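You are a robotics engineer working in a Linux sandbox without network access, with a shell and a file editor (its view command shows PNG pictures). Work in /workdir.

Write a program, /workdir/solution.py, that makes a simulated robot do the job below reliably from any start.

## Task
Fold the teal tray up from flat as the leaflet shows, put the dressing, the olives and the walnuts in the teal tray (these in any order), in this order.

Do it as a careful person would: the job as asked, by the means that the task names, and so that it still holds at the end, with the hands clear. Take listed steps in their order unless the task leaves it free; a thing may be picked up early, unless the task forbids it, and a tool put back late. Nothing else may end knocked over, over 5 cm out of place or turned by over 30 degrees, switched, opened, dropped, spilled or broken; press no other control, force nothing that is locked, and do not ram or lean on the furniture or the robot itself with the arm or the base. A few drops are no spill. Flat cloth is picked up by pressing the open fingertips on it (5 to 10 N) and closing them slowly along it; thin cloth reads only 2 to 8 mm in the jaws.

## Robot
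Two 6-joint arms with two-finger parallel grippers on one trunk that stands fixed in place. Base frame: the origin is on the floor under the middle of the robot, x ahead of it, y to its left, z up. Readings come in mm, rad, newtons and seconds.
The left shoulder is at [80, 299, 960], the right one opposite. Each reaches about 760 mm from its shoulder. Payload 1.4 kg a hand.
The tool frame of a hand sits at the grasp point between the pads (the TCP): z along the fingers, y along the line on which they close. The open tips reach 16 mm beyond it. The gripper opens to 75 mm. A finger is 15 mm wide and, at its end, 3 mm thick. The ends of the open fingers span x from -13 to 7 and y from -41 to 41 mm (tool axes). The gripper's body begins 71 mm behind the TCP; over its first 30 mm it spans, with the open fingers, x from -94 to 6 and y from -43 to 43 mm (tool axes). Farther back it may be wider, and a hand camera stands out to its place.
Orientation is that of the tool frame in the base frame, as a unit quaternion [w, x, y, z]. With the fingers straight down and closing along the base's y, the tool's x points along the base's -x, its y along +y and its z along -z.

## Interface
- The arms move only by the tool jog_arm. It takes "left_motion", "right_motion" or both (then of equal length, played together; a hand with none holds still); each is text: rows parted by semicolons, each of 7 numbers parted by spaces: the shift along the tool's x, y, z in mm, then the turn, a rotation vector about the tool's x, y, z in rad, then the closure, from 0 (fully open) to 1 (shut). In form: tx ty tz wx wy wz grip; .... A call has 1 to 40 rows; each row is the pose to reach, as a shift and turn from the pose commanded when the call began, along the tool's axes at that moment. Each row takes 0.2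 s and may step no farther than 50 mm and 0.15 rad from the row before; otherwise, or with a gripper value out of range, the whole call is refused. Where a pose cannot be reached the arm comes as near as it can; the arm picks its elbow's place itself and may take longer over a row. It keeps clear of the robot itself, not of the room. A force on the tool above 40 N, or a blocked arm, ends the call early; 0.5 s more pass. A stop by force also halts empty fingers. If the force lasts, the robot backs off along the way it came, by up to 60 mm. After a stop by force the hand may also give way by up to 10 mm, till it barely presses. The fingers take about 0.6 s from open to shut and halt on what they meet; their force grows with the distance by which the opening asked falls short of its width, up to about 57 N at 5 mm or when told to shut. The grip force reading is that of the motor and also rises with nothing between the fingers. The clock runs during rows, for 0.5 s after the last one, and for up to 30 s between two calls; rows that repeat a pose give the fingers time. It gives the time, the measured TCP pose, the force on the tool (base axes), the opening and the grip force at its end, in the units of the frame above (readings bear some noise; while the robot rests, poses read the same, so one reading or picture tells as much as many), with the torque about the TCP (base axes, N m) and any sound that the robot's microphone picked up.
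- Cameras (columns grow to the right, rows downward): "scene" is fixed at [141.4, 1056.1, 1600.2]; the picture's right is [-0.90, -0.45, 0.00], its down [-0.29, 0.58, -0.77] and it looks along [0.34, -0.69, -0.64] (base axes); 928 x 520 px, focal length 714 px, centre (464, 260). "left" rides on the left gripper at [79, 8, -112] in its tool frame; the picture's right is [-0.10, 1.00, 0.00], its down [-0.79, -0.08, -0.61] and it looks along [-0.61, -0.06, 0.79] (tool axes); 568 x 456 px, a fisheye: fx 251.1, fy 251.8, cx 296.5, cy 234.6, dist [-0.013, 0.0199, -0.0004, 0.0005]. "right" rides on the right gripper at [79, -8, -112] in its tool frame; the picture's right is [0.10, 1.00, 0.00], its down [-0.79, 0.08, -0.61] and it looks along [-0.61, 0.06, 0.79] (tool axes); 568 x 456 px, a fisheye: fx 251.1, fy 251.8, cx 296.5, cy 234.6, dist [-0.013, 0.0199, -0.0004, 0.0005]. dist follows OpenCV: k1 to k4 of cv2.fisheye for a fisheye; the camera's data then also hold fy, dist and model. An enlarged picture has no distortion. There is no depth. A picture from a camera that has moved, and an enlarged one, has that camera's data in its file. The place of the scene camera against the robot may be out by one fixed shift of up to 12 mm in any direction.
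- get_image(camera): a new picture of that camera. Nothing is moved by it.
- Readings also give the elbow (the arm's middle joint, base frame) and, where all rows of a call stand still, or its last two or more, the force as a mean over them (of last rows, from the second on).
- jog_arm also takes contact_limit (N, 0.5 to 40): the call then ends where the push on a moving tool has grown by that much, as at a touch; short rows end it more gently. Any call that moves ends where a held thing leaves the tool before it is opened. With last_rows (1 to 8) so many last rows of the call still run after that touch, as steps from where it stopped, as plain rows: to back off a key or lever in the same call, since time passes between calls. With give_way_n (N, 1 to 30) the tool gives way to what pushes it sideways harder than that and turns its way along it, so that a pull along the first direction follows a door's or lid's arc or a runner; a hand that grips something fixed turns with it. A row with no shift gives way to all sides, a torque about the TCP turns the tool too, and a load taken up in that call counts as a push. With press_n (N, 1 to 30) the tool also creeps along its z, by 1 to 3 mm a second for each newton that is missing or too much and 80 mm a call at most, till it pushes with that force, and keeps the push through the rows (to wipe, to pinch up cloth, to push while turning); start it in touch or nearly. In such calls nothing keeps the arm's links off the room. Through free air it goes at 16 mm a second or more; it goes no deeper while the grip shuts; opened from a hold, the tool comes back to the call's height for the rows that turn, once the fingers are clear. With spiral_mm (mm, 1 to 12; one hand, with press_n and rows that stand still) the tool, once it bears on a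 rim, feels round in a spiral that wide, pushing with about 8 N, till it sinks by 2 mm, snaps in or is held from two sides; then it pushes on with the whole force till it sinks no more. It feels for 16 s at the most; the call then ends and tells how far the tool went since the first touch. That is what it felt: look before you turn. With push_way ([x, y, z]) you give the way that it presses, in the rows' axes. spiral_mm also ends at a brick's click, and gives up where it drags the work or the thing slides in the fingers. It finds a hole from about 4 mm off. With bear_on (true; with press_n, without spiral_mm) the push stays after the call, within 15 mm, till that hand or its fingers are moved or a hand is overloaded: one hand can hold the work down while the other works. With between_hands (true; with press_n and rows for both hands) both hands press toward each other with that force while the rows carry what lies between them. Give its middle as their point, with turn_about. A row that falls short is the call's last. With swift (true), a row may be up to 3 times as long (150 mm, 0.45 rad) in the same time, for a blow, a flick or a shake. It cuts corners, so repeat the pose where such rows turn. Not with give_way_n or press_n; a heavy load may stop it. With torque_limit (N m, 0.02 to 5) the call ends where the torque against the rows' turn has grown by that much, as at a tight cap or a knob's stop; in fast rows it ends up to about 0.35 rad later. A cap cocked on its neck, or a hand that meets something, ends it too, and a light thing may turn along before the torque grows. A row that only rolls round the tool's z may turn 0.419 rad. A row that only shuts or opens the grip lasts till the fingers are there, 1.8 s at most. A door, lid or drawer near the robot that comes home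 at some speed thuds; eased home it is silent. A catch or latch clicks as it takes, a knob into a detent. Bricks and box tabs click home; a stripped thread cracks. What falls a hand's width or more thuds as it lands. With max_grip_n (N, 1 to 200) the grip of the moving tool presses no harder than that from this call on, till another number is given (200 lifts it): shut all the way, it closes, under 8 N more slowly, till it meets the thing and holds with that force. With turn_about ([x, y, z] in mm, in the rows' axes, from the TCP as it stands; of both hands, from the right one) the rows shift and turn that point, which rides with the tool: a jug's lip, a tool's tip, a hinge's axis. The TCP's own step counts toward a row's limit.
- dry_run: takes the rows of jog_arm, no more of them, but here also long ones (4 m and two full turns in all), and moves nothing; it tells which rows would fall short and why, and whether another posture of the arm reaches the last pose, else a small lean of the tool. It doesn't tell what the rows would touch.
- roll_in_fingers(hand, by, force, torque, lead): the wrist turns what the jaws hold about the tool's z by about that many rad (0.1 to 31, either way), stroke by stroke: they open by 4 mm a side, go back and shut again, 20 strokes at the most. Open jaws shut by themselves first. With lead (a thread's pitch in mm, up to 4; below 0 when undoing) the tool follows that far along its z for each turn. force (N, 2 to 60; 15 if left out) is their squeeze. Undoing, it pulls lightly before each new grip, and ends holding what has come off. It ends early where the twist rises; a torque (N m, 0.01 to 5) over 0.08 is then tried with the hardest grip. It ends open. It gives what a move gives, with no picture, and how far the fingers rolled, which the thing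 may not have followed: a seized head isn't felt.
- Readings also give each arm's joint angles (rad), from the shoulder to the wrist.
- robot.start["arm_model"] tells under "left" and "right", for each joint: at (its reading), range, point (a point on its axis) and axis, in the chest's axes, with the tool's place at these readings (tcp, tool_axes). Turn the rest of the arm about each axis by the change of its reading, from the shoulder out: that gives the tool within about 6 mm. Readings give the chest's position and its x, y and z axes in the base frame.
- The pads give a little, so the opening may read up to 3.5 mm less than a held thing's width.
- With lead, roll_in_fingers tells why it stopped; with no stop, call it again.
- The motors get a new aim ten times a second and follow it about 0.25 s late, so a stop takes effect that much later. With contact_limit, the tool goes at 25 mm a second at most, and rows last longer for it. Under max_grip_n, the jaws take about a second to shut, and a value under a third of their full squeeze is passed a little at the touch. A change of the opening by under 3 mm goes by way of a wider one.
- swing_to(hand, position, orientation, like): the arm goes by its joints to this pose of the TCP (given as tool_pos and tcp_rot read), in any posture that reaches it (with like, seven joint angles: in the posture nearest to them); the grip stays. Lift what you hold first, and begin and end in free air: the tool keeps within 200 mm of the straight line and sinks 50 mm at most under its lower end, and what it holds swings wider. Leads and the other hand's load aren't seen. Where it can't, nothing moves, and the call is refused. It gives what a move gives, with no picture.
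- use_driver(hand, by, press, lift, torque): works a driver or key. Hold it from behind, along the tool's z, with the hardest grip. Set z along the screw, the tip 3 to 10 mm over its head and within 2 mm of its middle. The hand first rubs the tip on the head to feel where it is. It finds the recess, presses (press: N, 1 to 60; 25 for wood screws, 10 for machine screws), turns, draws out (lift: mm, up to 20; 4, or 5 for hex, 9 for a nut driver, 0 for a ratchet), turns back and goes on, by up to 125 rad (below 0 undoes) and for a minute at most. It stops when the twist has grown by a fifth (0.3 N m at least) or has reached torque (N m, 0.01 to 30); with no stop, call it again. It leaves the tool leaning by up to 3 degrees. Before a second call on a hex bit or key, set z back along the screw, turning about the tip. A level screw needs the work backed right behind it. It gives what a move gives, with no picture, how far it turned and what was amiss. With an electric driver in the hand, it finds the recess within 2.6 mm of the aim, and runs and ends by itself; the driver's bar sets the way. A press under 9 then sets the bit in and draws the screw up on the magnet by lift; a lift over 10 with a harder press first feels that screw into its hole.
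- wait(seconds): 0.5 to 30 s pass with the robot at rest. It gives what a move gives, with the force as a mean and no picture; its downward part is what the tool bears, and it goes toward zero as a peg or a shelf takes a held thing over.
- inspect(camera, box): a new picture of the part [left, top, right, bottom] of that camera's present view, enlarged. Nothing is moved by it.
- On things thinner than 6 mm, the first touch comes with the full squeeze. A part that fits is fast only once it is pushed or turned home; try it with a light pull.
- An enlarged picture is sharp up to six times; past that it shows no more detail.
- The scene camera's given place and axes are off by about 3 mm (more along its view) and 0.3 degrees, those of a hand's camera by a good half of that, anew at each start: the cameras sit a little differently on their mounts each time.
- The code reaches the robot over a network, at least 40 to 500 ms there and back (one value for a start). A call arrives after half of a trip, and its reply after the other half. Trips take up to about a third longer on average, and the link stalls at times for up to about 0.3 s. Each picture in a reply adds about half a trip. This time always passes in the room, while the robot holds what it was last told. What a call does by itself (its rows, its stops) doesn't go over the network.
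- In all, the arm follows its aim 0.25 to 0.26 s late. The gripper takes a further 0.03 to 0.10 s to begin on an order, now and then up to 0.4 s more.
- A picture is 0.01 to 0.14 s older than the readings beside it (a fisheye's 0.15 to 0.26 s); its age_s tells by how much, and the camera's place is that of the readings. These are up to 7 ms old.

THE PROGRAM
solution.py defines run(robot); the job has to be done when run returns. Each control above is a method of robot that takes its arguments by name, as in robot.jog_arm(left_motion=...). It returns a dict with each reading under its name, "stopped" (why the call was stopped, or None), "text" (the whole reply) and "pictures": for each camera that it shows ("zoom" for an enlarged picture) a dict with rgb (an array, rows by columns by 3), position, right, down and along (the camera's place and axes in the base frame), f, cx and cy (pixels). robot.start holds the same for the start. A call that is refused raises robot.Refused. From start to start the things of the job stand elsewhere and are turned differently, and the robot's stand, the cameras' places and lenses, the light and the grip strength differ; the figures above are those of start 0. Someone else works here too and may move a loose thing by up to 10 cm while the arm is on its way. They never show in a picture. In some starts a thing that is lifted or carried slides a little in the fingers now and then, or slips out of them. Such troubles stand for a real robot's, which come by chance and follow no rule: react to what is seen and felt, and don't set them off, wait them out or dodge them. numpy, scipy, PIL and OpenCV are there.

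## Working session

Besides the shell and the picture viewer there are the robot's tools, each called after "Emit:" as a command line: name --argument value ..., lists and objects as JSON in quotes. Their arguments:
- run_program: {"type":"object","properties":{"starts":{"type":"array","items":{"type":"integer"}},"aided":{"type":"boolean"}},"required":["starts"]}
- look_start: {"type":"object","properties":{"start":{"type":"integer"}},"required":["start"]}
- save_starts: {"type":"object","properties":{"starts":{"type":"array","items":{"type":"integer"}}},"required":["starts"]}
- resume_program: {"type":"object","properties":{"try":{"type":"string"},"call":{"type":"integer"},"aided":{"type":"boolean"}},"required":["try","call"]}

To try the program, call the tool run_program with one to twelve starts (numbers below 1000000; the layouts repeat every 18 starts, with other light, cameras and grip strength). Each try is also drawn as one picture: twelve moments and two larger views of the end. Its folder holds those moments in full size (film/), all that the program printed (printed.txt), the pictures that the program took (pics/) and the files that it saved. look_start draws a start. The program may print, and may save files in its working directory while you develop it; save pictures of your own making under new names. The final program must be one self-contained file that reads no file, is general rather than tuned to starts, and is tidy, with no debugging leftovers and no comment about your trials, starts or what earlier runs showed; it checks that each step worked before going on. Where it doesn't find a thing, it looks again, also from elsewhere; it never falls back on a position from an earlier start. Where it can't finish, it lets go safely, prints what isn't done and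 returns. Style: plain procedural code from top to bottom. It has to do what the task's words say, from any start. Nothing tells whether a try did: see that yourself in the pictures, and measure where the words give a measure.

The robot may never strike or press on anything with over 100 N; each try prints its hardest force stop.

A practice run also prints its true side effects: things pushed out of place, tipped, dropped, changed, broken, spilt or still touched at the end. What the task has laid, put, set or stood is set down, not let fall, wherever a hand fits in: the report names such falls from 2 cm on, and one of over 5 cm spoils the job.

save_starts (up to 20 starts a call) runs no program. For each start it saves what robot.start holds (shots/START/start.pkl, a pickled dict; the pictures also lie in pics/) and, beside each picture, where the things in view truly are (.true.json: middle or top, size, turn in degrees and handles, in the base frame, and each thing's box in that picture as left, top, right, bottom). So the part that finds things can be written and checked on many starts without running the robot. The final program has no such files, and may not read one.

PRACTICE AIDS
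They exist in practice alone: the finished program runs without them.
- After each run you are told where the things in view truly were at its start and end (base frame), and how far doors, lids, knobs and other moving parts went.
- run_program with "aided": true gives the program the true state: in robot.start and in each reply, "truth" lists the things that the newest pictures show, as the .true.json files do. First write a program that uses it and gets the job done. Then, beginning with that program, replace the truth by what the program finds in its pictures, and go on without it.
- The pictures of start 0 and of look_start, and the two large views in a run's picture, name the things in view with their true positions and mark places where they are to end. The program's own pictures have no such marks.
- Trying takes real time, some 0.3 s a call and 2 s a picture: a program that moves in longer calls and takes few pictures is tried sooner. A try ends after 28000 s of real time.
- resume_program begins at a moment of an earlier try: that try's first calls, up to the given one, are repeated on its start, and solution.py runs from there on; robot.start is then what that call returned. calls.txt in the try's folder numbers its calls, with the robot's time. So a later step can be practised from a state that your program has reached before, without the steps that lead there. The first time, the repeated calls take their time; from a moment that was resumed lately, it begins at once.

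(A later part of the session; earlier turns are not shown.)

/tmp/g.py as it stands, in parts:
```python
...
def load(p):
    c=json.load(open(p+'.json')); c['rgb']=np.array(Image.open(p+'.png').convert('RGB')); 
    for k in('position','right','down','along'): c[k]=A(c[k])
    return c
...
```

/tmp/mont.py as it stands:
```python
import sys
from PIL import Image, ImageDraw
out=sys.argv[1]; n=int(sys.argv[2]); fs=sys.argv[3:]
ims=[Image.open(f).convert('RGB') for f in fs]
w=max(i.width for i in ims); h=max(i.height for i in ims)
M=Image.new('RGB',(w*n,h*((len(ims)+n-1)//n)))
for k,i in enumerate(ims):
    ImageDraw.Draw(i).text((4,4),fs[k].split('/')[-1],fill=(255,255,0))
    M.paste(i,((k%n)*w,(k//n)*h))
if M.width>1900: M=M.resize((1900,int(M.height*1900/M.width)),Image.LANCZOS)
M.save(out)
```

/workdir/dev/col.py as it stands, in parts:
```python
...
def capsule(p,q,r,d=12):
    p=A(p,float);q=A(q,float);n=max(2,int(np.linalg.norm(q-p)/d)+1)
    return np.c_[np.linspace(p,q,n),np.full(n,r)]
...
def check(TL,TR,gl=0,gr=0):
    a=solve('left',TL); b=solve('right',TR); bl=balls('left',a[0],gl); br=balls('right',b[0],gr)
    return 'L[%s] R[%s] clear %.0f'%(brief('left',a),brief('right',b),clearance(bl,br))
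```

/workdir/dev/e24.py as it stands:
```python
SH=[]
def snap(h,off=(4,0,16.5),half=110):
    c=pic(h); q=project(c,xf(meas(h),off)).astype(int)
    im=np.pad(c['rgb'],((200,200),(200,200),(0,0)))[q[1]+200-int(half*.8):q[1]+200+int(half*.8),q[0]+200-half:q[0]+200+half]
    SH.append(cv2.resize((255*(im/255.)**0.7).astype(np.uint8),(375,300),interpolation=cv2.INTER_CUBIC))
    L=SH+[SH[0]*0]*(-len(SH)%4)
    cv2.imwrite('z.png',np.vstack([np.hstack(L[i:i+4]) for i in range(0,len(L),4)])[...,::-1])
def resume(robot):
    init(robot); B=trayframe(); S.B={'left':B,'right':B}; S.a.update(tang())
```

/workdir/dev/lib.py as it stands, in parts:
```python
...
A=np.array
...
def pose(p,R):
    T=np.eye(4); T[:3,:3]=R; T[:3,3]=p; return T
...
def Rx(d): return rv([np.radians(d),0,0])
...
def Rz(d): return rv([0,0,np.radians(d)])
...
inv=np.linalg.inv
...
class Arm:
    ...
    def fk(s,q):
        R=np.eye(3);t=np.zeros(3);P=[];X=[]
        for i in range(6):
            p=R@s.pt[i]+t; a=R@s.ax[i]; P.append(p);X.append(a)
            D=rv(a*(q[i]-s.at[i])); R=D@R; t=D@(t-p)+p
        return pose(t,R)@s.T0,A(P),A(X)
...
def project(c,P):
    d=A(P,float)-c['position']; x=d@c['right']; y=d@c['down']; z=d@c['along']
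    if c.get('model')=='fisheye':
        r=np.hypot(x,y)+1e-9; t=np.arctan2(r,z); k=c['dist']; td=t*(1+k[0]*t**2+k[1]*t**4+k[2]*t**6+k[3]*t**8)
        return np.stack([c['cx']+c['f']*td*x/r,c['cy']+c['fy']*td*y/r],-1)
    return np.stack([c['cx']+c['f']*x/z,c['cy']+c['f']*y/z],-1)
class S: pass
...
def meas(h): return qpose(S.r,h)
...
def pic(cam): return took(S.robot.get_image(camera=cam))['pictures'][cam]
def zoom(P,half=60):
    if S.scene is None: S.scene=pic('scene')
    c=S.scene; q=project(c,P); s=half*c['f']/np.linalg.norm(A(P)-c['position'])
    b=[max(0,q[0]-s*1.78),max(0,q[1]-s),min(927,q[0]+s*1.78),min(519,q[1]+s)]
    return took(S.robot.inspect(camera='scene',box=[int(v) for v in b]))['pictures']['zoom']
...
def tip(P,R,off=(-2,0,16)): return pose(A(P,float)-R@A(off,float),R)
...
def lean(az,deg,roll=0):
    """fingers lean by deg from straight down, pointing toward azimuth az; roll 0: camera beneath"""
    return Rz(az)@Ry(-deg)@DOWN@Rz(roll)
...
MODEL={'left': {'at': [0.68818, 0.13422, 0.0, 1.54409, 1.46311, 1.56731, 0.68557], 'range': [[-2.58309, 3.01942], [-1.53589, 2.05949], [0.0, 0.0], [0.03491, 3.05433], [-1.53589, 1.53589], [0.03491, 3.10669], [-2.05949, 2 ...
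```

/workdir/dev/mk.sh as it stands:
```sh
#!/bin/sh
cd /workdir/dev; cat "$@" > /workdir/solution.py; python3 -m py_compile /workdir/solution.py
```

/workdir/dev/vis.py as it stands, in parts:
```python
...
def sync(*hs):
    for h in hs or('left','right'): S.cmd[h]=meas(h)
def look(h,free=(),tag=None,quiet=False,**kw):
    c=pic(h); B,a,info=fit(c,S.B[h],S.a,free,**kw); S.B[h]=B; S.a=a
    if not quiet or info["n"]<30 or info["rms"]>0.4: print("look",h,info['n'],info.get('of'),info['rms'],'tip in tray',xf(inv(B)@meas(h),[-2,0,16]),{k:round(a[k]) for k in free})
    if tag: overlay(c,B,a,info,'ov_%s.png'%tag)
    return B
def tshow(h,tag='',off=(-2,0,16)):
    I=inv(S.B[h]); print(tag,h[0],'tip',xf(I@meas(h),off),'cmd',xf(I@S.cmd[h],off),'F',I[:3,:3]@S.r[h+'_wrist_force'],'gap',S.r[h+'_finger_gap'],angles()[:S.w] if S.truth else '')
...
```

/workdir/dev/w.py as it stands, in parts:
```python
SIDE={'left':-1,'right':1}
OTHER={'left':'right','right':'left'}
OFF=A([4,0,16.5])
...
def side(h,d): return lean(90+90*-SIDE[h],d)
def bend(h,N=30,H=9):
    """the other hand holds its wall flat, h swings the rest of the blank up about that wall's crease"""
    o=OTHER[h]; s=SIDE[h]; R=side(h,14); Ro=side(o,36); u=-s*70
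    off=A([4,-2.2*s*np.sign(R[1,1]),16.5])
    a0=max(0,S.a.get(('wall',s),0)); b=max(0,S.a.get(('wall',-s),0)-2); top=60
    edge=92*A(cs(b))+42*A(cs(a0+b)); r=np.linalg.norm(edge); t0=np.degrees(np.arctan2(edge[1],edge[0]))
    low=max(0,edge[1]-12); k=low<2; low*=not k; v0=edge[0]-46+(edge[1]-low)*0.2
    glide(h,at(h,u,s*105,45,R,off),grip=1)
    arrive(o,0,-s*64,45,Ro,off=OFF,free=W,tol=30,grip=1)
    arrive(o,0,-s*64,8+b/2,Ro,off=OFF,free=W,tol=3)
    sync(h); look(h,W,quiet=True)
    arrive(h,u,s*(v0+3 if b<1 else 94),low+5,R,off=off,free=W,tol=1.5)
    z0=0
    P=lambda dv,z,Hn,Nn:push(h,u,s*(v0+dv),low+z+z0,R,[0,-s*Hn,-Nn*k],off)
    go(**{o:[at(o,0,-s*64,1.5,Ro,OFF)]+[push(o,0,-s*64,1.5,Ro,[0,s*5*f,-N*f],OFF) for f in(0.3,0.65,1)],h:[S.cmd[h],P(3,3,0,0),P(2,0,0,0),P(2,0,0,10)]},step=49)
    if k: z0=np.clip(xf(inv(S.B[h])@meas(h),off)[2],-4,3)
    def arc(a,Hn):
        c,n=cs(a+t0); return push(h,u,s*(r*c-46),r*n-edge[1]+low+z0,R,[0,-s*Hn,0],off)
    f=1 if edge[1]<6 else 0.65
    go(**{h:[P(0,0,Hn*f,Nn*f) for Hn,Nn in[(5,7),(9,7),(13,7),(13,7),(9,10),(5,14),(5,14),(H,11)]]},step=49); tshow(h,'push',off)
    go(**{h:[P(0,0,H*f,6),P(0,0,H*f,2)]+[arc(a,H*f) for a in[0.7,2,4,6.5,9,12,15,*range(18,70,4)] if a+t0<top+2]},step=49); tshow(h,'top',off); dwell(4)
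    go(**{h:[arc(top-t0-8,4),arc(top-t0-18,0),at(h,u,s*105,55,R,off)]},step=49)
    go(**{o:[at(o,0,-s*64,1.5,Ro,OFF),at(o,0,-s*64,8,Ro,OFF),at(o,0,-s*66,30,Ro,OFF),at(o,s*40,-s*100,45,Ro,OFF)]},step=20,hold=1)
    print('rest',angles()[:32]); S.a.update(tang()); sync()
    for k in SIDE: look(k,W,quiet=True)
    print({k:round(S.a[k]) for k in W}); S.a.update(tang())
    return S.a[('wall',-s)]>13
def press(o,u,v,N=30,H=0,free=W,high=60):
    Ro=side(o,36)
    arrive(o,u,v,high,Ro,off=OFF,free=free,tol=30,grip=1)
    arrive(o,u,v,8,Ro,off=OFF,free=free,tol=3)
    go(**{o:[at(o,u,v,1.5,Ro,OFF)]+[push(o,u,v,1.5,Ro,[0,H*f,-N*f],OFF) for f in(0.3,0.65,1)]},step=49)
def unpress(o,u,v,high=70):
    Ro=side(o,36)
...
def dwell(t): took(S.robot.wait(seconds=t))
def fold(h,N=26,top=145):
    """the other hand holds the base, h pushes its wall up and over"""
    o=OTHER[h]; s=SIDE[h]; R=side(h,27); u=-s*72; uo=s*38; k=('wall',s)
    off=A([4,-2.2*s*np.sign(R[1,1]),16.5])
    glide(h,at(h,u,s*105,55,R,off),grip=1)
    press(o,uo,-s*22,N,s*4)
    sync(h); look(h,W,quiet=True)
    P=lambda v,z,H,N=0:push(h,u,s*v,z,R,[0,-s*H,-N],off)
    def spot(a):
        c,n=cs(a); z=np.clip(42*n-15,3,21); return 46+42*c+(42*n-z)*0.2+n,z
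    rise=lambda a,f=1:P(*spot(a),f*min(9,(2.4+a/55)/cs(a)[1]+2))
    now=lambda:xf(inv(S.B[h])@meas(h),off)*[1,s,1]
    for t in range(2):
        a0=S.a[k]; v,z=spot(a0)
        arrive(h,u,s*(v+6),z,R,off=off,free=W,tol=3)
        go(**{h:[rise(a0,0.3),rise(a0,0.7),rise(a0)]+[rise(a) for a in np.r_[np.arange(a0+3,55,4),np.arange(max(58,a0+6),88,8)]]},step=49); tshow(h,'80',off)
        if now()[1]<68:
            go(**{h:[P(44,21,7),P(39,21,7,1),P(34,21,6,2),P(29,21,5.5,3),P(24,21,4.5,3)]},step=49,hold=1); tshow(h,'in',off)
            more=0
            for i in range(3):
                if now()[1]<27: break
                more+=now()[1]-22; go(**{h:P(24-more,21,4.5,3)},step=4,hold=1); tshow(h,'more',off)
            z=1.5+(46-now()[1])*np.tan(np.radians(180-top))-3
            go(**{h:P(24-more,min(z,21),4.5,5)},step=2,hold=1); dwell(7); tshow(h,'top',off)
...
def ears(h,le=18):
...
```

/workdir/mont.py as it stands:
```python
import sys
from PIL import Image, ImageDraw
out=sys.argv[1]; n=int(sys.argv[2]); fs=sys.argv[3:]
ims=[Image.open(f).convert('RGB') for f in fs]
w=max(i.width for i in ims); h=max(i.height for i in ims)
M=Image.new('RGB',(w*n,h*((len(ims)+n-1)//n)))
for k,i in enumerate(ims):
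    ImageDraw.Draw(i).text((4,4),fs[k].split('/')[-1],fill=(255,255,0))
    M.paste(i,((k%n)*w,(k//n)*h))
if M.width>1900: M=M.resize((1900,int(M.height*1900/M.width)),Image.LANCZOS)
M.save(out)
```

```bash
cd /workdir; ls runs/048_start2/film; sed -n 28,50p runs/048_start2/calls.txt | tr '\n' ';'
```

```text
00_0s.png
01_11s.png
02_24s.png
03_38s.png
04_49s.png
05_63s.png
06_76s.png
07_94s.png
08_105s.png
09_119s.png
10_136s.png
11_144s.png
28 40.8 s get_image;29 43.1 s jog_arm;30 45.2 s jog_arm;31 45.3 s get_image;32 47.0 s jog_arm;33 47.0 s get_image;34 47.2 s get_image;35 48.9 s jog_arm;36 48.9 s get_image;37 50.4 s jog_arm;38 52.6 s jog_arm;39 56.8 s jog_arm;40 61.3 s wait;41 62.7 s jog_arm;42 65.3 s jog_arm;43 65.3 s get_image;44 65.5 s get_image;45 67.3 s jog_arm;46 69.1 s jog_arm;47 69.2 s get_image;48 70.8 s jog_arm;49 70.9 s get_image;50 72.4 s jog_arm;
```

View /workdir/runs/048_start2/film.png

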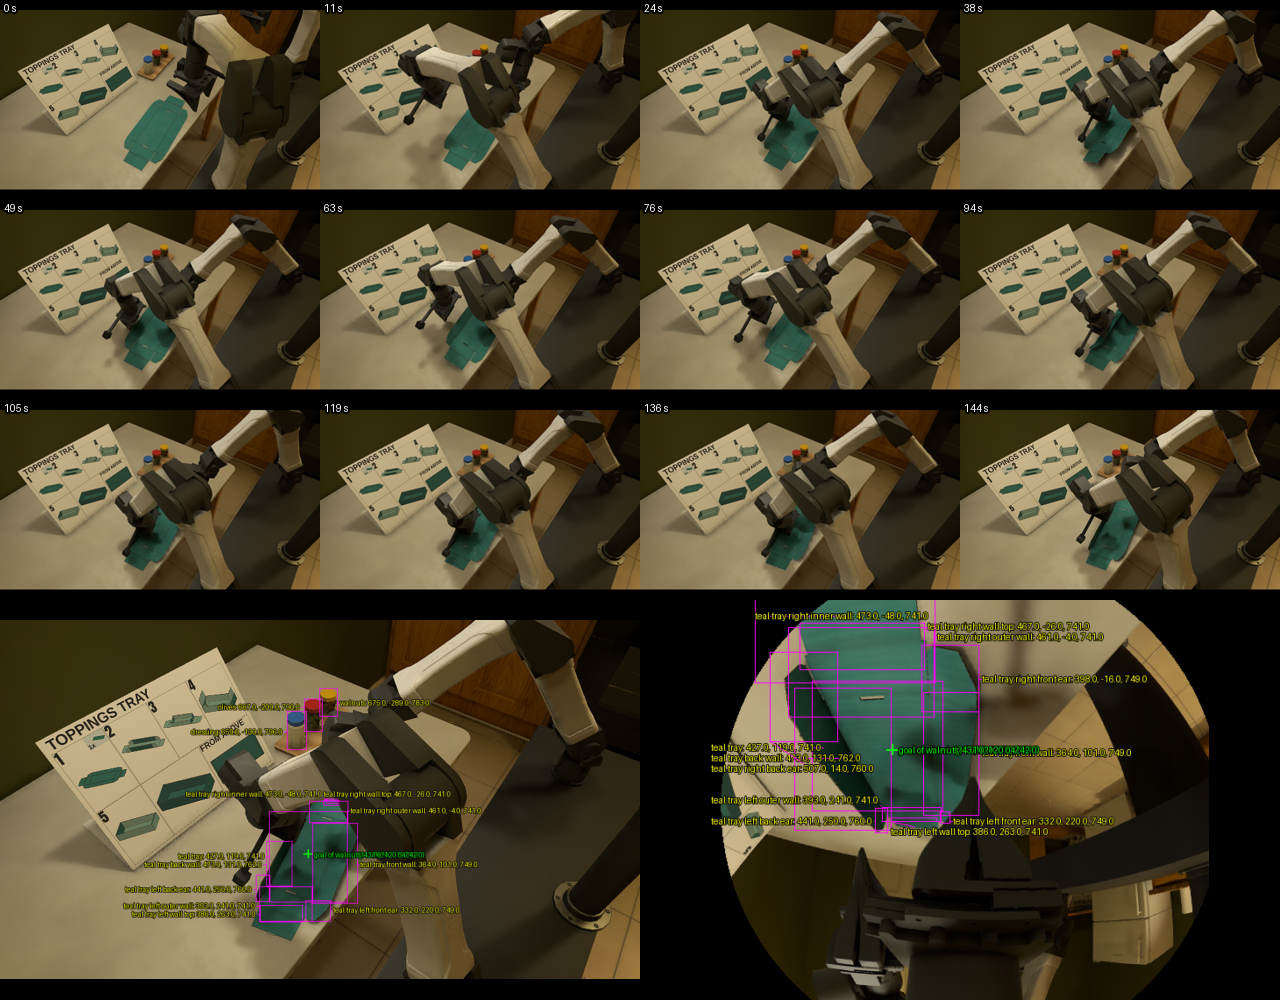

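```bash
cd /workdir/dev; cat > e27.py <<'E'
def run(robot):
    resume(robot)
    for h in SIDE: pic(h); print(h,meas(h)[:3,3],S.r[h+'_elbow'],S.r[h+'_wrist_force'],S.r[h+'_joint angles'])
    zoom([400,60,880],200)
E
./mk.sh lib.py vis.py st.py w.py e24.py e27.py
```

```text
(no output)
```

Emit:
resume_program --try "048_start2" --call 39 --aided true

```text
start 2: the program ran to its end; ended at 57 s after 4 calls; force stops 0; side effects: topping tray front is still touched; topping tray back is still touched; picture: runs/049_start2/film.png
truly, at the start (base frame, mm): teal tray middle [413.0, 118.0, 741.0], turned -82.0 degrees; dressing middle [659.0, -130.0, 796.0], turned -46.0 degrees; teal tray inside top [417.0, 118.0, 742.0], turned -82.0 degrees; olives middle [667.0, -209.0, 790.0], turned -38.0 degrees; walnuts middle [675.0, -289.0, 783.0], turned -30.0 degrees; teal tray front wall middle [347.0, 109.0, 741.0], turned to -0.0 degrees (shut 90.0, open 0.0); teal tray left front ear middle [332.0, 230.0, 741.0], turned to 0.0 degrees (shut 90.0, open 0.0); teal tray right front ear middle [365.0, -12.0, 741.0], turned to 0.0 degrees (shut 90.0, open 0.0); teal tray left outer wall middle [396.0, 244.0, 741.0], turned to 0.0 degrees (shut 90.0, open 0.0); teal tray right outer wall middle [431.0, -8.0, 741.0], turned to 0.0 degrees (shut 90.0, open 0.0); teal tray left wall top middle [393.0, 267.0, 741.0], turned to -0.0 degrees (shut 90.0, open 0.0); teal tray right wall top middle [434.0, -31.0, 741.0], turned to -0.0 degrees (shut 90.0, open 0.0); teal tray back wall middle [480.0, 127.0, 741.0], turned to -0.0 degrees (shut 90.0, open 0.0); teal tray left inner wall middle [390.0, 289.0, 741.0], turned to -0.0 degrees (shut 90.0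, open 0.0); teal tray right inner wall middle [437.0, -53.0, 741.0], turned to -0.0 degrees (shut 90.0, open 0.0); teal tray left back ear middle [461.0, 248.0, 741.0], turned to 0.0 degrees (shut 90.0, open 0.0)
truly, at the end (base frame, mm): teal tray middle [402.0, 116.0, 773.0], turned -81.0 degrees; dressing middle [659.0, -130.0, 796.0], turned -46.0 degrees; teal tray inside top [404.0, 116.0, 777.0], turned -81.0 degrees; olives middle [667.0, -209.0, 790.0], turned -38.0 degrees; walnuts middle [675.0, -289.0, 783.0], turned -30.0 degrees; teal tray front wall middle [349.0, 107.0, 741.0], turned to 44.8 degrees (shut 90.0, open 0.0); teal tray left back ear middle [412.0, 241.0, 825.0], turned to 0.4 degrees (shut 90.0, open 0.0); teal tray back wall middle [430.0, 120.0, 826.0], turned to 56.5 degrees (shut 90.0, open 0.0); teal tray left outer wall middle [383.0, 241.0, 774.0], turned to 0.8 degrees (shut 90.0, open 0.0); teal tray left wall top middle [379.0, 264.0, 774.0], turned to -0.0 degrees (shut 90.0, open 0.0); teal tray right front ear middle [369.0, -14.0, 741.0], turned to 0.4 degrees (shut 90.0, open 0.0); teal tray left inner wall middle [375.0, 286.0, 774.0], turned to -0.0 degrees (shut 90.0, open 0.0); teal tray left front ear middle [332.0, 229.0, 741.0], turned to 0.4 degrees (shut 90.0, open 0.0); teal tray right outer wall middle [421.0, -10.0, 774.0], turned to 0.8 degrees (shut 90.0, open 0.0); tray leaflet middle [775.0, 158.0, 873.0], turned -93.0 degrees; prep board middle [667.0, -209.0, 746.0], turned 6.0 degrees
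truly, parts that move: teal tray front wall turns from 90 (shut) to 0 (open) degrees: -0 at the start, -0.1 to 44.8 on the way, 44.8 at the end; teal tray left front ear turns from 90 (shut) to 0 (open) degrees: 0 at the start, 0 to 0.4 on the way, 0.4 at the end; teal tray right front ear turns from 90 (shut) to 0 (open) degrees: 0 at the start, 0 to 0.4 on the way, 0.4 at the end; teal tray left outer wall turns from 90 (shut) to 0 (open) degrees: 0 at the start, 0 to 1 on the way, 0.8 at the end; teal tray right outer wall turns from 90 (shut) to 0 (open) degrees: 0 at the start, 0 to 1 on the way, 0.8 at the end; teal tray left wall top turns from 90 (shut) to 0 (open) degrees: -0 at the start, -0 to -0 on the way, -0 at the end; teal tray right wall top turns from 90 (shut) to 0 (open) degrees: -0 at the start, -0 to -0 on the way, -0 at the end; teal tray back wall turns from 90 (shut) to 0 (open) degrees: -0 at the start, -0 to 65.4 on the way, 56.5 at the end
left [416.5 194.5 855.1] [194.0, 261.0, 1195.1] [7.7, 3.1, -1.6] [0.283, 0.469, 0.0, 1.726, 0.871, 1.33, -1.098]
right [351.9 107.3 761.8] [202.1, -138.0, 1137.1] [-5.3, -2.1, 25.0] [0.85, 0.834, 0.0, 1.623, 0.204, 1.086, -0.801]
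```

```bash
cd /workdir; ls runs/049_start2/pics/*.png; python3 mont.py /tmp/m.png 2 runs/049_start2/pics/*_left.png runs/049_start2/pics/*_right.png runs/049_start2/pics/*zoom*.png
```

```text
runs/049_start2/pics/050_left.png
runs/049_start2/pics/051_right.png
runs/049_start2/pics/052_scene.png
runs/049_start2/pics/053_zoom.png
```

View /tmp/m.png

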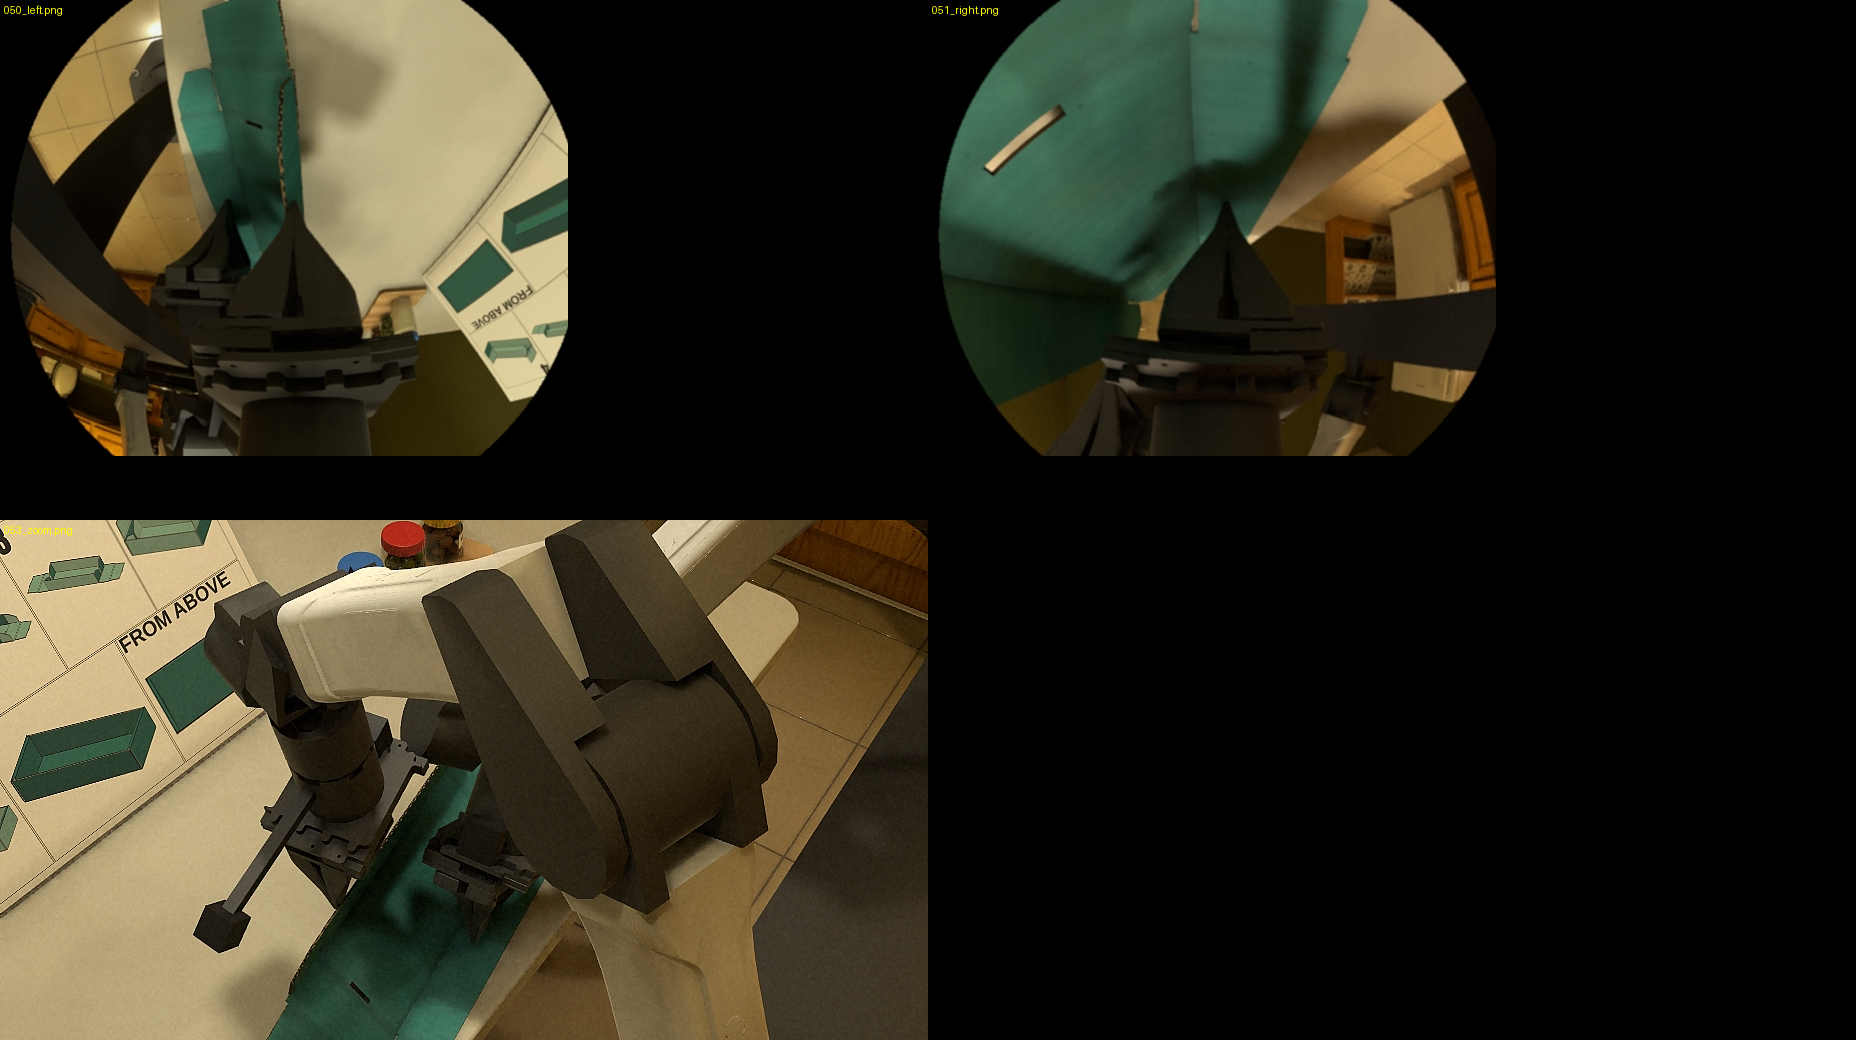

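```bash
cd /workdir/dev; cat col.py; cat > /tmp/t.py <<'E'
exec(open('lib.py').read())
c=json.load(open('../runs/049_start2/pics/053_zoom.json')); print(c.keys())
c={k:(A(v) if isinstance(v,list) else v) for k,v in c.items()}
B=pose([414,118,740],Rz(99))
for h,q in(('left',[0.283, 0.469, 1.726, 0.871, 1.33, -1.098]),('right',[0.85, 0.834, 1.623, 0.204, 1.086, -0.801])):
    T,P,X=Arm(MODEL[h]).fk(A(q))
    for i in(2,3,4,5): print(h,i,(inv(B)@np.r_[P[i],1])[:3],B[:3,:3].T@X[i]*10,project(c,P[i]))
    for p in([-95,46,-92],[-95,-46,-92],[-95,46,-70],[-95,-46,-70]): w=T@np.r_[p,1]; print('  corner',(inv(B)@w)[:3],project(c,w[:3]))
E
python3 /tmp/t.py
```

```text
from scipy.spatial import cKDTree
def capsule(p,q,r,d=12):
    p=A(p,float);q=A(q,float);n=max(2,int(np.linalg.norm(q-p)/d)+1)
    return np.c_[np.linspace(p,q,n),np.full(n,r)]
def handballs(gap=0):
    b=[]
    for s in(1,-1):
        for z,x0,t in[(15,-9,2.4),(8,-14,3.5),(0,-22,5),(-15,-36,8),(-30,-50,13),(-45,-70,20),(-60,-92,26)]:
            b.append(capsule([5.5-t/2,s*(gap/2+t/2),z],[x0+t/2,s*(gap/2+t/2),z],t/2,max(3,t/2)))
    for y in np.linspace(-35,35,6): b.append(capsule([-84,y,-81],[-5,y,-81],12.5))
    b+=[capsule([-44,0,-110],[-44,0,-170],31),capsule([-10,0,-115],[80,0,-128],8,8),[[88,0,-121,23]]]
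    return np.concatenate(b)
def balls(h,q,gap=0):
    T,P,X=S.arm[h].fk(q); b=handballs(gap); b=np.c_[xf(T,b[:,:3]),b[:,3]]
    return np.concatenate([b,capsule(P[4]+X[4]*8,P[4]+X[4]*32,38),capsule(P[4]+X[4]*10,P[3],33),capsule(P[3]-X[3]*12,P[3]+X[3]*12,36),capsule(P[3],P[2]+unit(np.cross(X[2],P[3]-P[2]))*50,34),capsule(P[2],P[1],45)])
def clearance(a,b):
    return (np.linalg.norm(a[:,None,:3]-b[None,:,:3],axis=2)-a[:,None,3]-b[None,:,3]).min()
def solve(h,T):
    arm=S.arm[h]; p=xf(T,[-44,0,-166]); a=-np.arctan2(p[1]-arm.pt[0][1],p[0]-60)
    best=None
    for r in(0,1.5,-1.5):
        q,e=arm.ik(T,[a,0.6,1.5,0.8,1.57,r])
        if best is None or e<best[1]: best=q,e
        if e<0.1: break
    q,e=best
    return q,e,np.minimum(q-arm.rng[:,0],arm.rng[:,1]-q).min()

def brief(h,r):
    q,e,m=r; return 'X' if e>0.5 else 'el%.2f j5 %.2f j6 %.2f j7 %.2f'%(q[2],q[3],q[4],q[5])
def check(TL,TR,gl=0,gr=0):
    a=solve('left',TL); b=solve('right',TR); bl=balls('left',a[0],gl); br=balls('right',b[0],gr)
    return 'L[%s] R[%s] clear %.0f'%(brief('left',a),brief('right',b),clearance(bl,br))
dict_keys(['position', 'right', 'down', 'along', 'f', 'cx', 'cy', 'age_s'])
left 2 [175.7 195.1 455.5] [ 9.  -4.3  0. ] [631.2 269.8]
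left 3 [ 76.1 -16.5 360.9] [ 9.  -4.3  0. ] [310.4 130. ]
left 4 [ 57.  -57.2 290.1] [-4.2 -9.   0.8] [279.2 176.7]
left 5 [ 65.1 -20.3 253. ] [ 2.5 -0.4  9.7] [326.9 245. ]
  corner [  6.9 -66.2 225.9] [315.4 194.3]
  corner [  5.3  25.7 229.6] [433.3 233.3]
  corner [  1.5 -65.5 204.6] [322.3 210.9]
  corner [ -0.2  26.5 208.3] [437.6 249.6]
right 2 [-219.7  249.2  397.4] [7.7 6.4 0. ] [922.2 -65.6]
right 3 [-91.1  94.3 245.5] [7.7 6.4 0. ] [584.1 161.2]
right 4 [-46.9  41.  198.1] [-5.7  6.8 -4.6] [484.8 223.3]
right 5 [-47.4  67.4 152.2] [ 6.2 -0.2 -7.8] [514.5 277.3]
  corner [ 15.4 115.3 151.1] [540.2 363. ]
  corner [ 18.1  23.4 155.2] [421.4 314.5]
  corner [ 29.1 114.9 133.8] [530.  391.4]
  corner [ 31.7  23.  137.9] [412.3 342.4]
```

```bash
cd /workdir/dev; python3 - <<'E'
s=open('col.py').read()
s=s.replace("    return np.concatenate([b,capsule(P[4]+X[4]*8","    X=X*(1 if h=='left' else -1)\n    return np.concatenate([b,capsule(P[4]+X[4]*8")
s=s.replace("capsule(P[4]+X[4]*8,P[4]+X[4]*32,38)","capsule(P[4]+X[4]*8,P[4]+X[4]*28,36)")
open('col.py','w').write(s)
E
cat > /tmp/t.py <<'E'
for f in('lib','vis','st','w','col'): exec(open(f+'.py').read())
S.arm={h:Arm(MODEL[h]) for h in SIDE}
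def ck(B,L,R_,gl=0,gr=0):
    return check(B@tip(L[0],L[1],OFF),B@tip(R_[0],R_[1],OFF),gl,gr)
for st in[(414,118,99),(335,150,100),(440,190,100)]:
    B=pose([st[0],st[1],740],Rz(st[2])); print(st)
    print(' was  ',ck(B,([74,-10,98],side('left',14)),([0,64,1.5],side('right',36))))
    print(' b2   ',ck(B,([80,-20,90],side('left',20)),([-20,64,1.5],side('right',36))))
    print(' b2 0 ',ck(B,([80,-80,10],side('left',20)),([-20,64,1.5],side('right',36))))
    print(' b1   ',ck(B,([0,-64,1.5],side('left',36)),([-70,0,118],side('right',14))))
    print(' b1 0 ',ck(B,([0,-64,1.5],side('left',36)),([-70,90,0],side('right',14))))
    print(' f1   ',ck(B,([72,-20,17],side('left',27)),([-38,22,1.5],side('right',36))))
    print(' f2   ',ck(B,([38,-22,1.5],side('left',36)),([-72,20,17],side('right',27))))
    print(' f2 t ',ck(B,([38,-22,1.5],side('left',36)),([-72,85,3],Rx(-25)@side('right',27))))
    print(' earL ',ck(B,([82,20,9],side('left',18)),([-50,0,1.5],side('right',36))))
    print(' earR ',ck(B,([50,0,1.5],side('left',36)),([-82,-20,9],side('right',18))))
    print(' rollL',ck(B,([100,8,12],lean(-90,8)),([-50,0,1.5],side('right',36))))
    print(' rollR',ck(B,([50,0,1.5],side('left',36)),([-100,8,12],lean(-90,15))))
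E
python3 /tmp/t.py
```

```text
(414, 118, 99)
 was   L[el1.79 j5 0.81 j6 1.35 j7 -1.10] R[el1.58 j5 0.27 j6 1.10 j7 -0.78] clear -5
 b2    L[el1.82 j5 0.75 j6 1.25 j7 -1.16] R[el1.65 j5 0.25 j6 1.09 j7 -0.81] clear 34
 b2 0  L[el1.62 j5 0.64 j6 1.24 j7 -1.22] R[el1.65 j5 0.25 j6 1.09 j7 -0.81] clear 58
 b1    L[el1.73 j5 0.36 j6 1.00 j7 -1.08] R[el0.71 j5 1.27 j6 1.37 j7 -0.95] clear 27
 b1 0  L[el1.73 j5 0.36 j6 1.00 j7 -1.08] R[el1.57 j5 0.58 j6 1.39 j7 -0.83] clear 49
 f1    L[el1.97 j5 0.43 j6 1.13 j7 -1.19] R[el1.48 j5 0.39 j6 1.05 j7 -0.90] clear 26
 f2    L[el2.00 j5 0.26 j6 0.99 j7 -1.14] R[el1.42 j5 0.59 j6 1.17 j7 -0.96] clear 26
 f2 t  L[el2.00 j5 0.26 j6 0.99 j7 -1.14] R[el2.20 j5 -0.27 j6 1.51 j7 -0.89] clear 87
 earL  L[el2.11 j5 0.40 j6 1.29 j7 -1.11] R[el1.38 j5 0.46 j6 1.04 j7 -0.95] clear 29
 earR  L[el2.12 j5 0.22 j6 0.99 j7 -1.15] R[el1.00 j5 0.88 j6 1.30 j7 -1.00] clear 29
 rollL L[el1.96 j5 0.47 j6 1.62 j7 0.38] R[el1.38 j5 0.46 j6 1.04 j7 -0.95] clear 67
 rollR L[el2.12 j5 0.22 j6 0.99 j7 -1.15] R[el1.28 j5 0.69 j6 1.71 j7 0.55] clear 67
(335, 150, 100)
 was   L[el2.18 j5 0.72 j6 1.35 j7 -1.11] R[el1.73 j5 0.12 j6 1.17 j7 -0.61] clear -12
 b2    L[el2.21 j5 0.66 j6 1.24 j7 -1.20] R[el1.81 j5 0.10 j6 1.16 j7 -0.64] clear 28
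 b2 0  L[el2.07 j5 0.45 j6 1.24 j7 -1.26] R[el1.81 j5 0.10 j6 1.16 j7 -0.64] clear 58
 b1    L[el2.16 j5 0.17 j6 1.00 j7 -1.10] R[el1.05 j5 1.09 j6 1.39 j7 -0.80] clear 26
 b1 0  L[el2.16 j5 0.17 j6 1.00 j7 -1.10] R[el1.69 j5 0.50 j6 1.42 j7 -0.65] clear 56
 f1    L[el2.36 j5 0.30 j6 1.12 j7 -1.23] R[el1.70 j5 0.20 j6 1.11 j7 -0.74] clear 26
 f2    L[el2.39 j5 0.11 j6 0.98 j7 -1.18] R[el1.64 j5 0.42 j6 1.22 j7 -0.80] clear 26
 f2 t  L[el2.39 j5 0.11 j6 0.98 j7 -1.18] R[el2.26 j5 -0.30 j6 1.64 j7 -0.71] clear 88
 earL  L[el2.49 j5 0.26 j6 1.29 j7 -1.12] R[el1.63 j5 0.25 j6 1.09 j7 -0.80] clear 29
 earR  L[el2.49 j5 0.08 j6 0.98 j7 -1.20] R[el1.30 j5 0.70 j6 1.33 j7 -0.86] clear 29
 rollL L[el2.36 j5 0.31 j6 1.62 j7 0.35] R[el1.63 j5 0.25 j6 1.09 j7 -0.80] clear 67
 rollR L[el2.49 j5 0.08 j6 0.98 j7 -1.20] R[el1.49 j5 0.62 j6 1.74 j7 0.70] clear 67
(440, 190, 100)
 was   L[el1.72 j5 0.88 j6 1.34 j7 -1.29] R[el1.04 j5 0.52 j6 1.11 j7 -0.74] clear -7
 b2    L[el1.72 j5 0.85 j6 1.23 j7 -1.36] R[el1.15 j5 0.48 j6 1.10 j7 -0.77] clear 32
 b2 0  L[el1.48 j5 0.76 j6 1.23 j7 -1.38] R[el1.15 j5 0.48 j6 1.10 j7 -0.77] clear 58
 b1    L[el1.61 j5 0.53 j6 0.96 j7 -1.27] R[X] clear 60
 b1 0  L[el1.61 j5 0.53 j6 0.96 j7 -1.27] R[el1.02 j5 0.85 j6 1.39 j7 -0.80] clear 50
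 f1    L[el1.85 j5 0.58 j6 1.11 j7 -1.39] R[el0.90 j5 0.65 j6 1.07 j7 -0.85] clear 26
 f2    L[el1.86 j5 0.45 j6 0.95 j7 -1.35] R[el0.79 j5 0.87 j6 1.19 j7 -0.91] clear 26
 f2 t  L[el1.86 j5 0.45 j6 0.95 j7 -1.35] R[el1.83 j5 -0.09 j6 1.52 j7 -0.86] clear 87
 earL  L[el2.03 j5 0.49 j6 1.27 j7 -1.32] R[el0.73 j5 0.76 j6 1.06 j7 -0.90] clear 29
 earR  L[el1.98 j5 0.41 j6 0.95 j7 -1.38] R[X] clear 47
 rollL L[el1.89 j5 0.50 j6 1.60 j7 0.20] R[el0.73 j5 0.76 j6 1.06 j7 -0.90] clear 67
 rollR L[el1.98 j5 0.41 j6 0.95 j7 -1.38] R[X] clear 68
```

```bash
cd /workdir/dev; python3 - <<'E'
s=open('w.py').read()
s=s.replace("o=OTHER[h]; s=SIDE[h]; R=side(h,14); Ro=side(o,36); u=-s*70\n","o=OTHER[h]; s=SIDE[h]; R=side(h,14 if s>0 else 20); Ro=side(o,36); u=-70 if s>0 else 80; uo=0 if s>0 else -18\n")
i=s.index('def bend'); j=s.index('def press')
b=s[i:j].replace("(o,0,-s*6","(o,uo,-s*6")
s=s[:i]+b+s[j:]
s=s.replace("o=OTHER[h]; s=SIDE[h]; R=side(h,27); u=-s*72;","o=OTHER[h]; s=SIDE[h]; tl=25*(s>0); R=Rx(-tl)@side(h,27); u=-s*72;")
s=s.replace("(42*n-z)*0.2+n,z\n    rise","(42*n-z)*max(np.tan(np.radians(12-tl)),-c/n)+n,z\n    rise")
s=s.replace("for f in(0.3,0.65,1)]},step=49)\ndef unpress","for f in(0.3,0.65,1)]},step=49); tshow(o,'press',OFF)\ndef unpress")
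s=s.replace("tshow(h,'80',off)","tshow(h,'80',off); print(S.r[o+'_wrist_force'])")
s=s.replace("def fold(h,N=26","def fold(h,N=24")
open('w.py','w').write(s)
E
cat > e26.py <<'E'
def run(robot):
    resume(robot); S.w=36; sync()
    for h in SIDE: look(h,W,quiet=True)
    for k in range(3):
        if bend('left'): break
    fold('left'); fold('right')
    if min(S.a[k] for k in W)<78: return
    S.w=100
    ears('left'); ears('right')
E
./mk.sh lib.py vis.py st.py w.py e24.py e26.py; sed -n 18,28p ../runs/048_start2/calls.txt | tr '\n' ';'
```

```text
18 22.2 s get_image;19 23.6 s jog_arm;20 23.7 s get_image;21 25.4 s jog_arm;22 27.5 s jog_arm;23 32.1 s jog_arm;24 36.7 s wait;25 38.0 s jog_arm;26 40.6 s jog_arm;27 40.7 s get_image;28 40.8 s get_image;
```

Emit:
resume_program --try "048_start2" --call 28 --aided true

```text
start 2: the program ran to its end; ended at 253 s after 151 calls; force stops 0; side effects: none; picture: runs/050_start2/film.png
truly, at the start (base frame, mm): teal tray middle [413.0, 118.0, 741.0], turned -82.0 degrees; dressing middle [659.0, -130.0, 796.0], turned -46.0 degrees; teal tray inside top [417.0, 118.0, 742.0], turned -82.0 degrees; olives middle [667.0, -209.0, 790.0], turned -38.0 degrees; walnuts middle [675.0, -289.0, 783.0], turned -30.0 degrees; teal tray front wall middle [347.0, 109.0, 741.0], turned to -0.0 degrees (shut 90.0, open 0.0); teal tray left front ear middle [332.0, 230.0, 741.0], turned to 0.0 degrees (shut 90.0, open 0.0); teal tray right front ear middle [365.0, -12.0, 741.0], turned to 0.0 degrees (shut 90.0, open 0.0); teal tray left outer wall middle [396.0, 244.0, 741.0], turned to 0.0 degrees (shut 90.0, open 0.0); teal tray right outer wall middle [431.0, -8.0, 741.0], turned to 0.0 degrees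 (shut 90.0, open 0.0); teal tray left wall top middle [393.0, 267.0, 741.0], turned to -0.0 degrees (shut 90.0, open 0.0); teal tray right wall top middle [434.0, -31.0, 741.0], turned to -0.0 degrees (shut 90.0, open 0.0); teal tray back wall middle [480.0, 127.0, 741.0], turned to -0.0 degrees (shut 90.0, open 0.0); teal tray left inner wall middle [390.0, 289.0, 741.0], turned to -0.0 degrees (shut 90.0, open 0.0); teal tray right inner wall middle [437.0, -53.0, 741.0], turned to -0.0 degrees (shut 90.0, open 0.0); teal tray left back ear middle [461.0, 248.0, 741.0], turned to 0.0 degrees (shut 90.0, open 0.0)
truly, at the end (base frame, mm): teal tray middle [428.0, 115.0, 741.0], turned -66.0 degrees; dressing middle [659.0, -130.0, 796.0], turned -46.0 degrees; teal tray inside top [432.0, 117.0, 742.0], turned -66.0 degrees; olives middle [667.0, -209.0, 790.0], turned -38.0 degrees; teal tray right front ear middle [439.0, 8.0, 765.0], turned to 93.3 degrees (shut 90.0, open 0.0); teal tray right back ear middle [522.0, 22.0, 760.0], turned to -0.9 degrees (shut 90.0, open 0.0); teal tray right outer wall middle [479.0, -1.0, 741.0], turned to 0.0 degrees (shut 90.0, open 0.0); teal tray front wall middle [381.0, 94.0, 761.0], turned to 74.1 degrees (shut 90.0, open 0.0); teal tray back wall middle [472.0, 134.0, 762.0], turned to 84.1 degrees (shut 90.0, open 0.0); teal tray right wall top middle [489.0, -23.0, 741.0], turned to 0.8 degrees (shut 90.0, open 0.0); teal tray left front ear middle [333.0, 207.0, 760.0], turned to 4.3 degrees (shut 90.0, open 0.0); teal tray left back ear middle [422.0, 246.0, 760.0], turned to 3.2 degrees (shut 90.0, open 0.0); teal tray left outer wall middle [377.0, 231.0, 741.0], turned to 0.2 degrees (shut 90.0, open 0.0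); teal tray right inner wall middle [498.0, -43.0, 741.0], turned to -0.0 degrees (shut 90.0, open 0.0); teal tray left wall top middle [368.0, 253.0, 741.0], turned to 1.2 degrees (shut 90.0, open 0.0); teal tray left inner wall middle [359.0, 273.0, 742.0], turned to 0.0 degrees (shut 90.0, open 0.0)
truly, parts that move: teal tray front wall turns from 90 (shut) to 0 (open) degrees: -0 at the start, -0.1 to 140 on the way, 74.1 at the end; teal tray left front ear turns from 90 (shut) to 0 (open) degrees: 0 at the start, -5.6 to 14.7 on the way, 4.3 at the end; teal tray right front ear turns from 90 (shut) to 0 (open) degrees: 0 at the start, -5.6 to 166 on the way, 93.3 at the end; teal tray left outer wall turns from 90 (shut) to 0 (open) degrees: 0 at the start, -1.2 to 1 on the way, 0.2 at the end; teal tray right outer wall turns from 90 (shut) to 0 (open) degrees: 0 at the start, 0 to 1.1 on the way, 0 at the end; teal tray left wall top turns from 90 (shut) to 0 (open) degrees: -0 at the start, -0 to 1.6 on the way, 1.2 at the end; teal tray right wall top turns from 90 (shut) to 0 (open) degrees: -0 at the start, -0 to 0.9 on the way, 0.8 at the end; teal tray back wall turns from 90 (shut) to 0 (open) degrees: -0 at the start, -0 to 141.5 on the way, 84.1 at the end
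 t-0 i-0
look left 130 140 0.44 tip in tray [108.2 -21.8  72.5] {('ear', 1, 1): 5, ('ear', 1, -1): 3}
[424, 114, 741] -67 t0| W 82 84 | +e 4 3 o0 t1 i0 | -e -1 -1 o1 t-0 i-0
look left 146 154 0.44 tip in tray [45.9  1.5 75. ] {('wall', 1): 82, ('wall', -1): 85}
press l tip [50.5  2.7  0.9] cmd [ 69.3  11.4 -10.5] F [ 0.5  2.2 17.2] gap 0.0 [424, 115, 741] -67 t0| W 82 84 | +e 4 3 o0 t1 i0 | -e -1 -1 o1 t-0 i-0
ear r tip [-84.2  33.8   8.9] cmd [-82.  34.   9.] F [ 0.3 -2.7 -0.4] gap 0.0 [426, 117, 741] -66 t0| W 75 84 | +e 4 3 o0 t1 i0 | -e 166 -1 o0 t1 i-0
look right 134 137 0.35 tip in tray [-104.6   11.1   78.4] {('ear', -1, 1): 92, ('ear', -1, -1): 0}
[426, 117, 741] -66 t0| W 74 84 | +e 4 3 o0 t1 i0 | -e 93 -1 o0 t1 i-0
   ! ["right hand out of reach, approached as far as the arm can: row 2 (row 2: the arm can't take that pose from this posture; short by 10.0 mm and 0.0 rad)"]
   ! ["right hand out of reach, approached as far as the arm can: row 1 (row 1: the arm can't take that pose from this posture; short by 14.0 mm and 0.0 rad)"]
   ! ["right hand out of reach, approached as far as the arm can: row 1 (row 1: the arm can't take that pose from this posture; short by 14.0 mm and 0.0 rad)"]
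   ! ["right hand out of reach, approached as far as the arm can: row 1 (row 1: the arm can't take that pose from this posture; short by 15.0 mm and 0.0 rad)"]
   ! ["right hand out of reach, approached as far as the arm can: row 1 (row 1: the arm can't take that pose from this posture; short by 10.0 mm and 0.0 rad)"]
   ! ["right hand out of reach, approached as far as the arm can: row 1 (row 1: the arm can't take that pose from this posture; short by 8.0 mm and 0.0 rad)"]
   ! ["right hand out of reach, approached as far as the arm can: row 1 (row 1: the arm can't take that pose from this posture; short by 8.0 mm and 0.0 rad)"]
   ! ["right hand out of reach, approached as far as the arm can: row 1 (row 1: the arm can't take that pose from this posture; short by 9.0 mm and 0.0 rad)"]
   ! ["right hand out of reach, approached as far as the arm can: row 4 (row 4: the arm can't take that pose from this posture; short by 9.0 mm and 0.0 rad)"]
ear r tip [-135.9  -23.4   29.8] cmd [-137.1  -30.9   25.1] F [ 0.1 -0.3 -0. ] gap 0.0 [426, 117, 741] -66 t0| W 74 84 | +e 4 3 o0 t1 i0 | -e 93 -1 o0 t1 i-0
look right 134 139 0.24 tip in tray [-104.2   -0.8   83.3] {('ear', -1, 1): 94, ('ear', -1, -1): 0}
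[426, 117, 741] -66 t0| W 74 84 | +e 4 3 o0 t1 i0 | -e 93 -1 o0 t1 i-0
```

```bash
cd /workdir; head -32 runs/050_start2/printed.txt | cut -c1-170; grep -n wait runs/050_start2/calls.txt
```

```text
push l tip [ 80.2 -79.4  12.9] cmd [ 82.7 -57.3   8.6] F [ 0.  -5.4  3.3] gap 0.0 [415, 118, 741] -81 t0| W -0 37 | +e
top l tip [79.4 -5.6 99.1] cmd [83.   6.7 98.9] F [-0.7 -3.8  0.4] gap 0.0 [399, 115, 776] -81 t49| W 49 54 | +
rest [414, 117, 741] -82 t0| W 23 35 
{('wall', 1): 22, ('wall', -1): 36}
press r tip [-43.5  21.   -2.5] cmd [-67.5  25.7 -21.3] F [ 1.   0.2 16.7] gap 0.0 [414, 117, 741] -82 t0| W 23 35 | +e
look left 48 50 0.46 tip in tray [ 68.1 -91.2  16.1] {('wall', 1): 21, ('wall', -1): 38}
80 l tip [ 71.8 -66.   22.4] cmd [ 74.2 -30.5  19.1] F [ 2.8 -8.   6.9] gap 0.0 [414, 117, 741] -82 t0| W 23 61 | +e
[-2.1, -0.6, 15.7]
in l tip [ 72.1 -30.3  18.8] cmd [76.  -2.  17.8] F [ 0.4 -5.6  1.6] gap 0.0 [411, 116, 741] -80 t0| W 23 114 | +
more l tip [ 72.7 -22.3  18.6] cmd [76.1  6.2 17.9] F [-0.4 -5.9  0.6] gap 0.0 [409, 116, 741] -79 t0| W 23 127 | +
top l tip [ 72.2 -19.3  13.4] cmd [77.5  7.4 11. ] F [-0.1 -2.7  5.1] gap 0.0 [409, 116, 741] -79 t0| W 23 140 | +
look left 105 113 0.29 tip in tray [ 64.1 -19.1  76.9] {('wall', 1): 25, ('wall', -1): 83}
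rest [409, 116, 741] -79 t0| W 23 82 | +e 0 -1 o0 t-0 i-0 | -e 0 -1 o0 t-0 i-0
look left 97 99 0.41 tip in tray [ 66.4 -66.3  21.6] {('wall', 1): 24, ('wall', -1): 74}
80 l tip [ 73.6 -40.4  19.9] cmd [ 74.8 -30.3  19. ] F [-0.8 -3.  -0.7] gap 0.0 [409, 116, 741] -79 t0| W 23 102 | +
[-2.3, -0.1, 16.7]
in l tip [ 72.9 -19.3  20.1] cmd [76.6 -2.1 17.8] F [ 0.1 -4.   1.8] gap 0.0 [409, 116, 741] -79 t0| W 23 139 | +
top l tip [ 72.8 -20.   16.7] cmd [78.  -0.9 13. ] F [-0.  -2.3  4.3] gap 0.0 [409, 116, 741] -79 t0| W 23 142 | +
look left 128 129 0.35 tip in tray [ 68.3 -13.8  75.8] {('wall', 1): 26, ('wall', -1): 85}
rest [409, 116, 741] -79 t0| W 23 84 | +e 0 -1 o0 t-0 i-0 | -e 0 -1 o0 t-0 i-0
press l tip [ 42.6 -14.6  -1.4] cmd [ 66.   12.7 -16.8] F [-2.1 -4.7 14.2] gap 0.0 [409, 117, 741] -79 t0| W 23 84 | +e
80 r tip [-75.3  43.8  25.2] cmd [-70.   30.1  33.8] F [-2.6  5.2  1.6] gap 0.0 [413, 118, 741] -76 t0| W 73 84 | +e
[3.0, 0.5, 16.6]
in r tip [-76.7  30.6  17.1] cmd [-74.1  14.6  25.1] F [-1.1  4.2  0.1] gap 0.0 [418, 118, 741] -73 t0| W 76 84 | +e
more r tip [-78.6  24.1  16.3] cmd [-74.1   6.   25.1] F [-1.2  5.3 -1. ] gap 0.0 [421, 119, 741] -71 t0| W 77 84 | +e
top r tip [-78.5  22.8   8.4] cmd [-76.4  10.1  14.2] F [-1.   4.5  2.3] gap 0.0 [421, 119, 741] -70 t0| W 78 84 | +e
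look right 81 85 0.36 tip in tray [-57.3  35.9  83.6] {('wall', 1): 46, ('wall', -1): 83}
rest [421, 119, 741] -70 t0| W 44 84 | +e 0 -1 o0 t-0 i-0 | -e 0 -1 o1 t-0 i-0
80 r tip [-72.6  44.2  24. ] cmd [-70.9  28.2  34.8] F [-1.7  4.6  0.9] gap 0.0 [421, 119, 741] -70 t0| W 86 84 | +e
[2.6, -0.5, 16.8]
in r tip [-74.   25.7  20. ] cmd [-74.   13.7  25.7] F [-1.2  5.5  2.3] gap 0.0 [423, 119, 741] -69 t0| W 122 84 | +
top r tip [-74.1  21.2  14.8] cmd [-75.8  18.   13.8] F [0.4 4.4 6.3] gap 0.0 [423, 119, 741] -69 t0| W 140 84 | +
24:24 36.7 s wait
46:46 64.3 s wait
68:68 95.4 s wait
78:78 114.2 s wait
100:100 148.1 s wait
112:112 170.4 s wait
131:131 197.6 s wait
139:139 210.1 s wait
156:156 233.4 s wait
176:176 247.5 s wait
```

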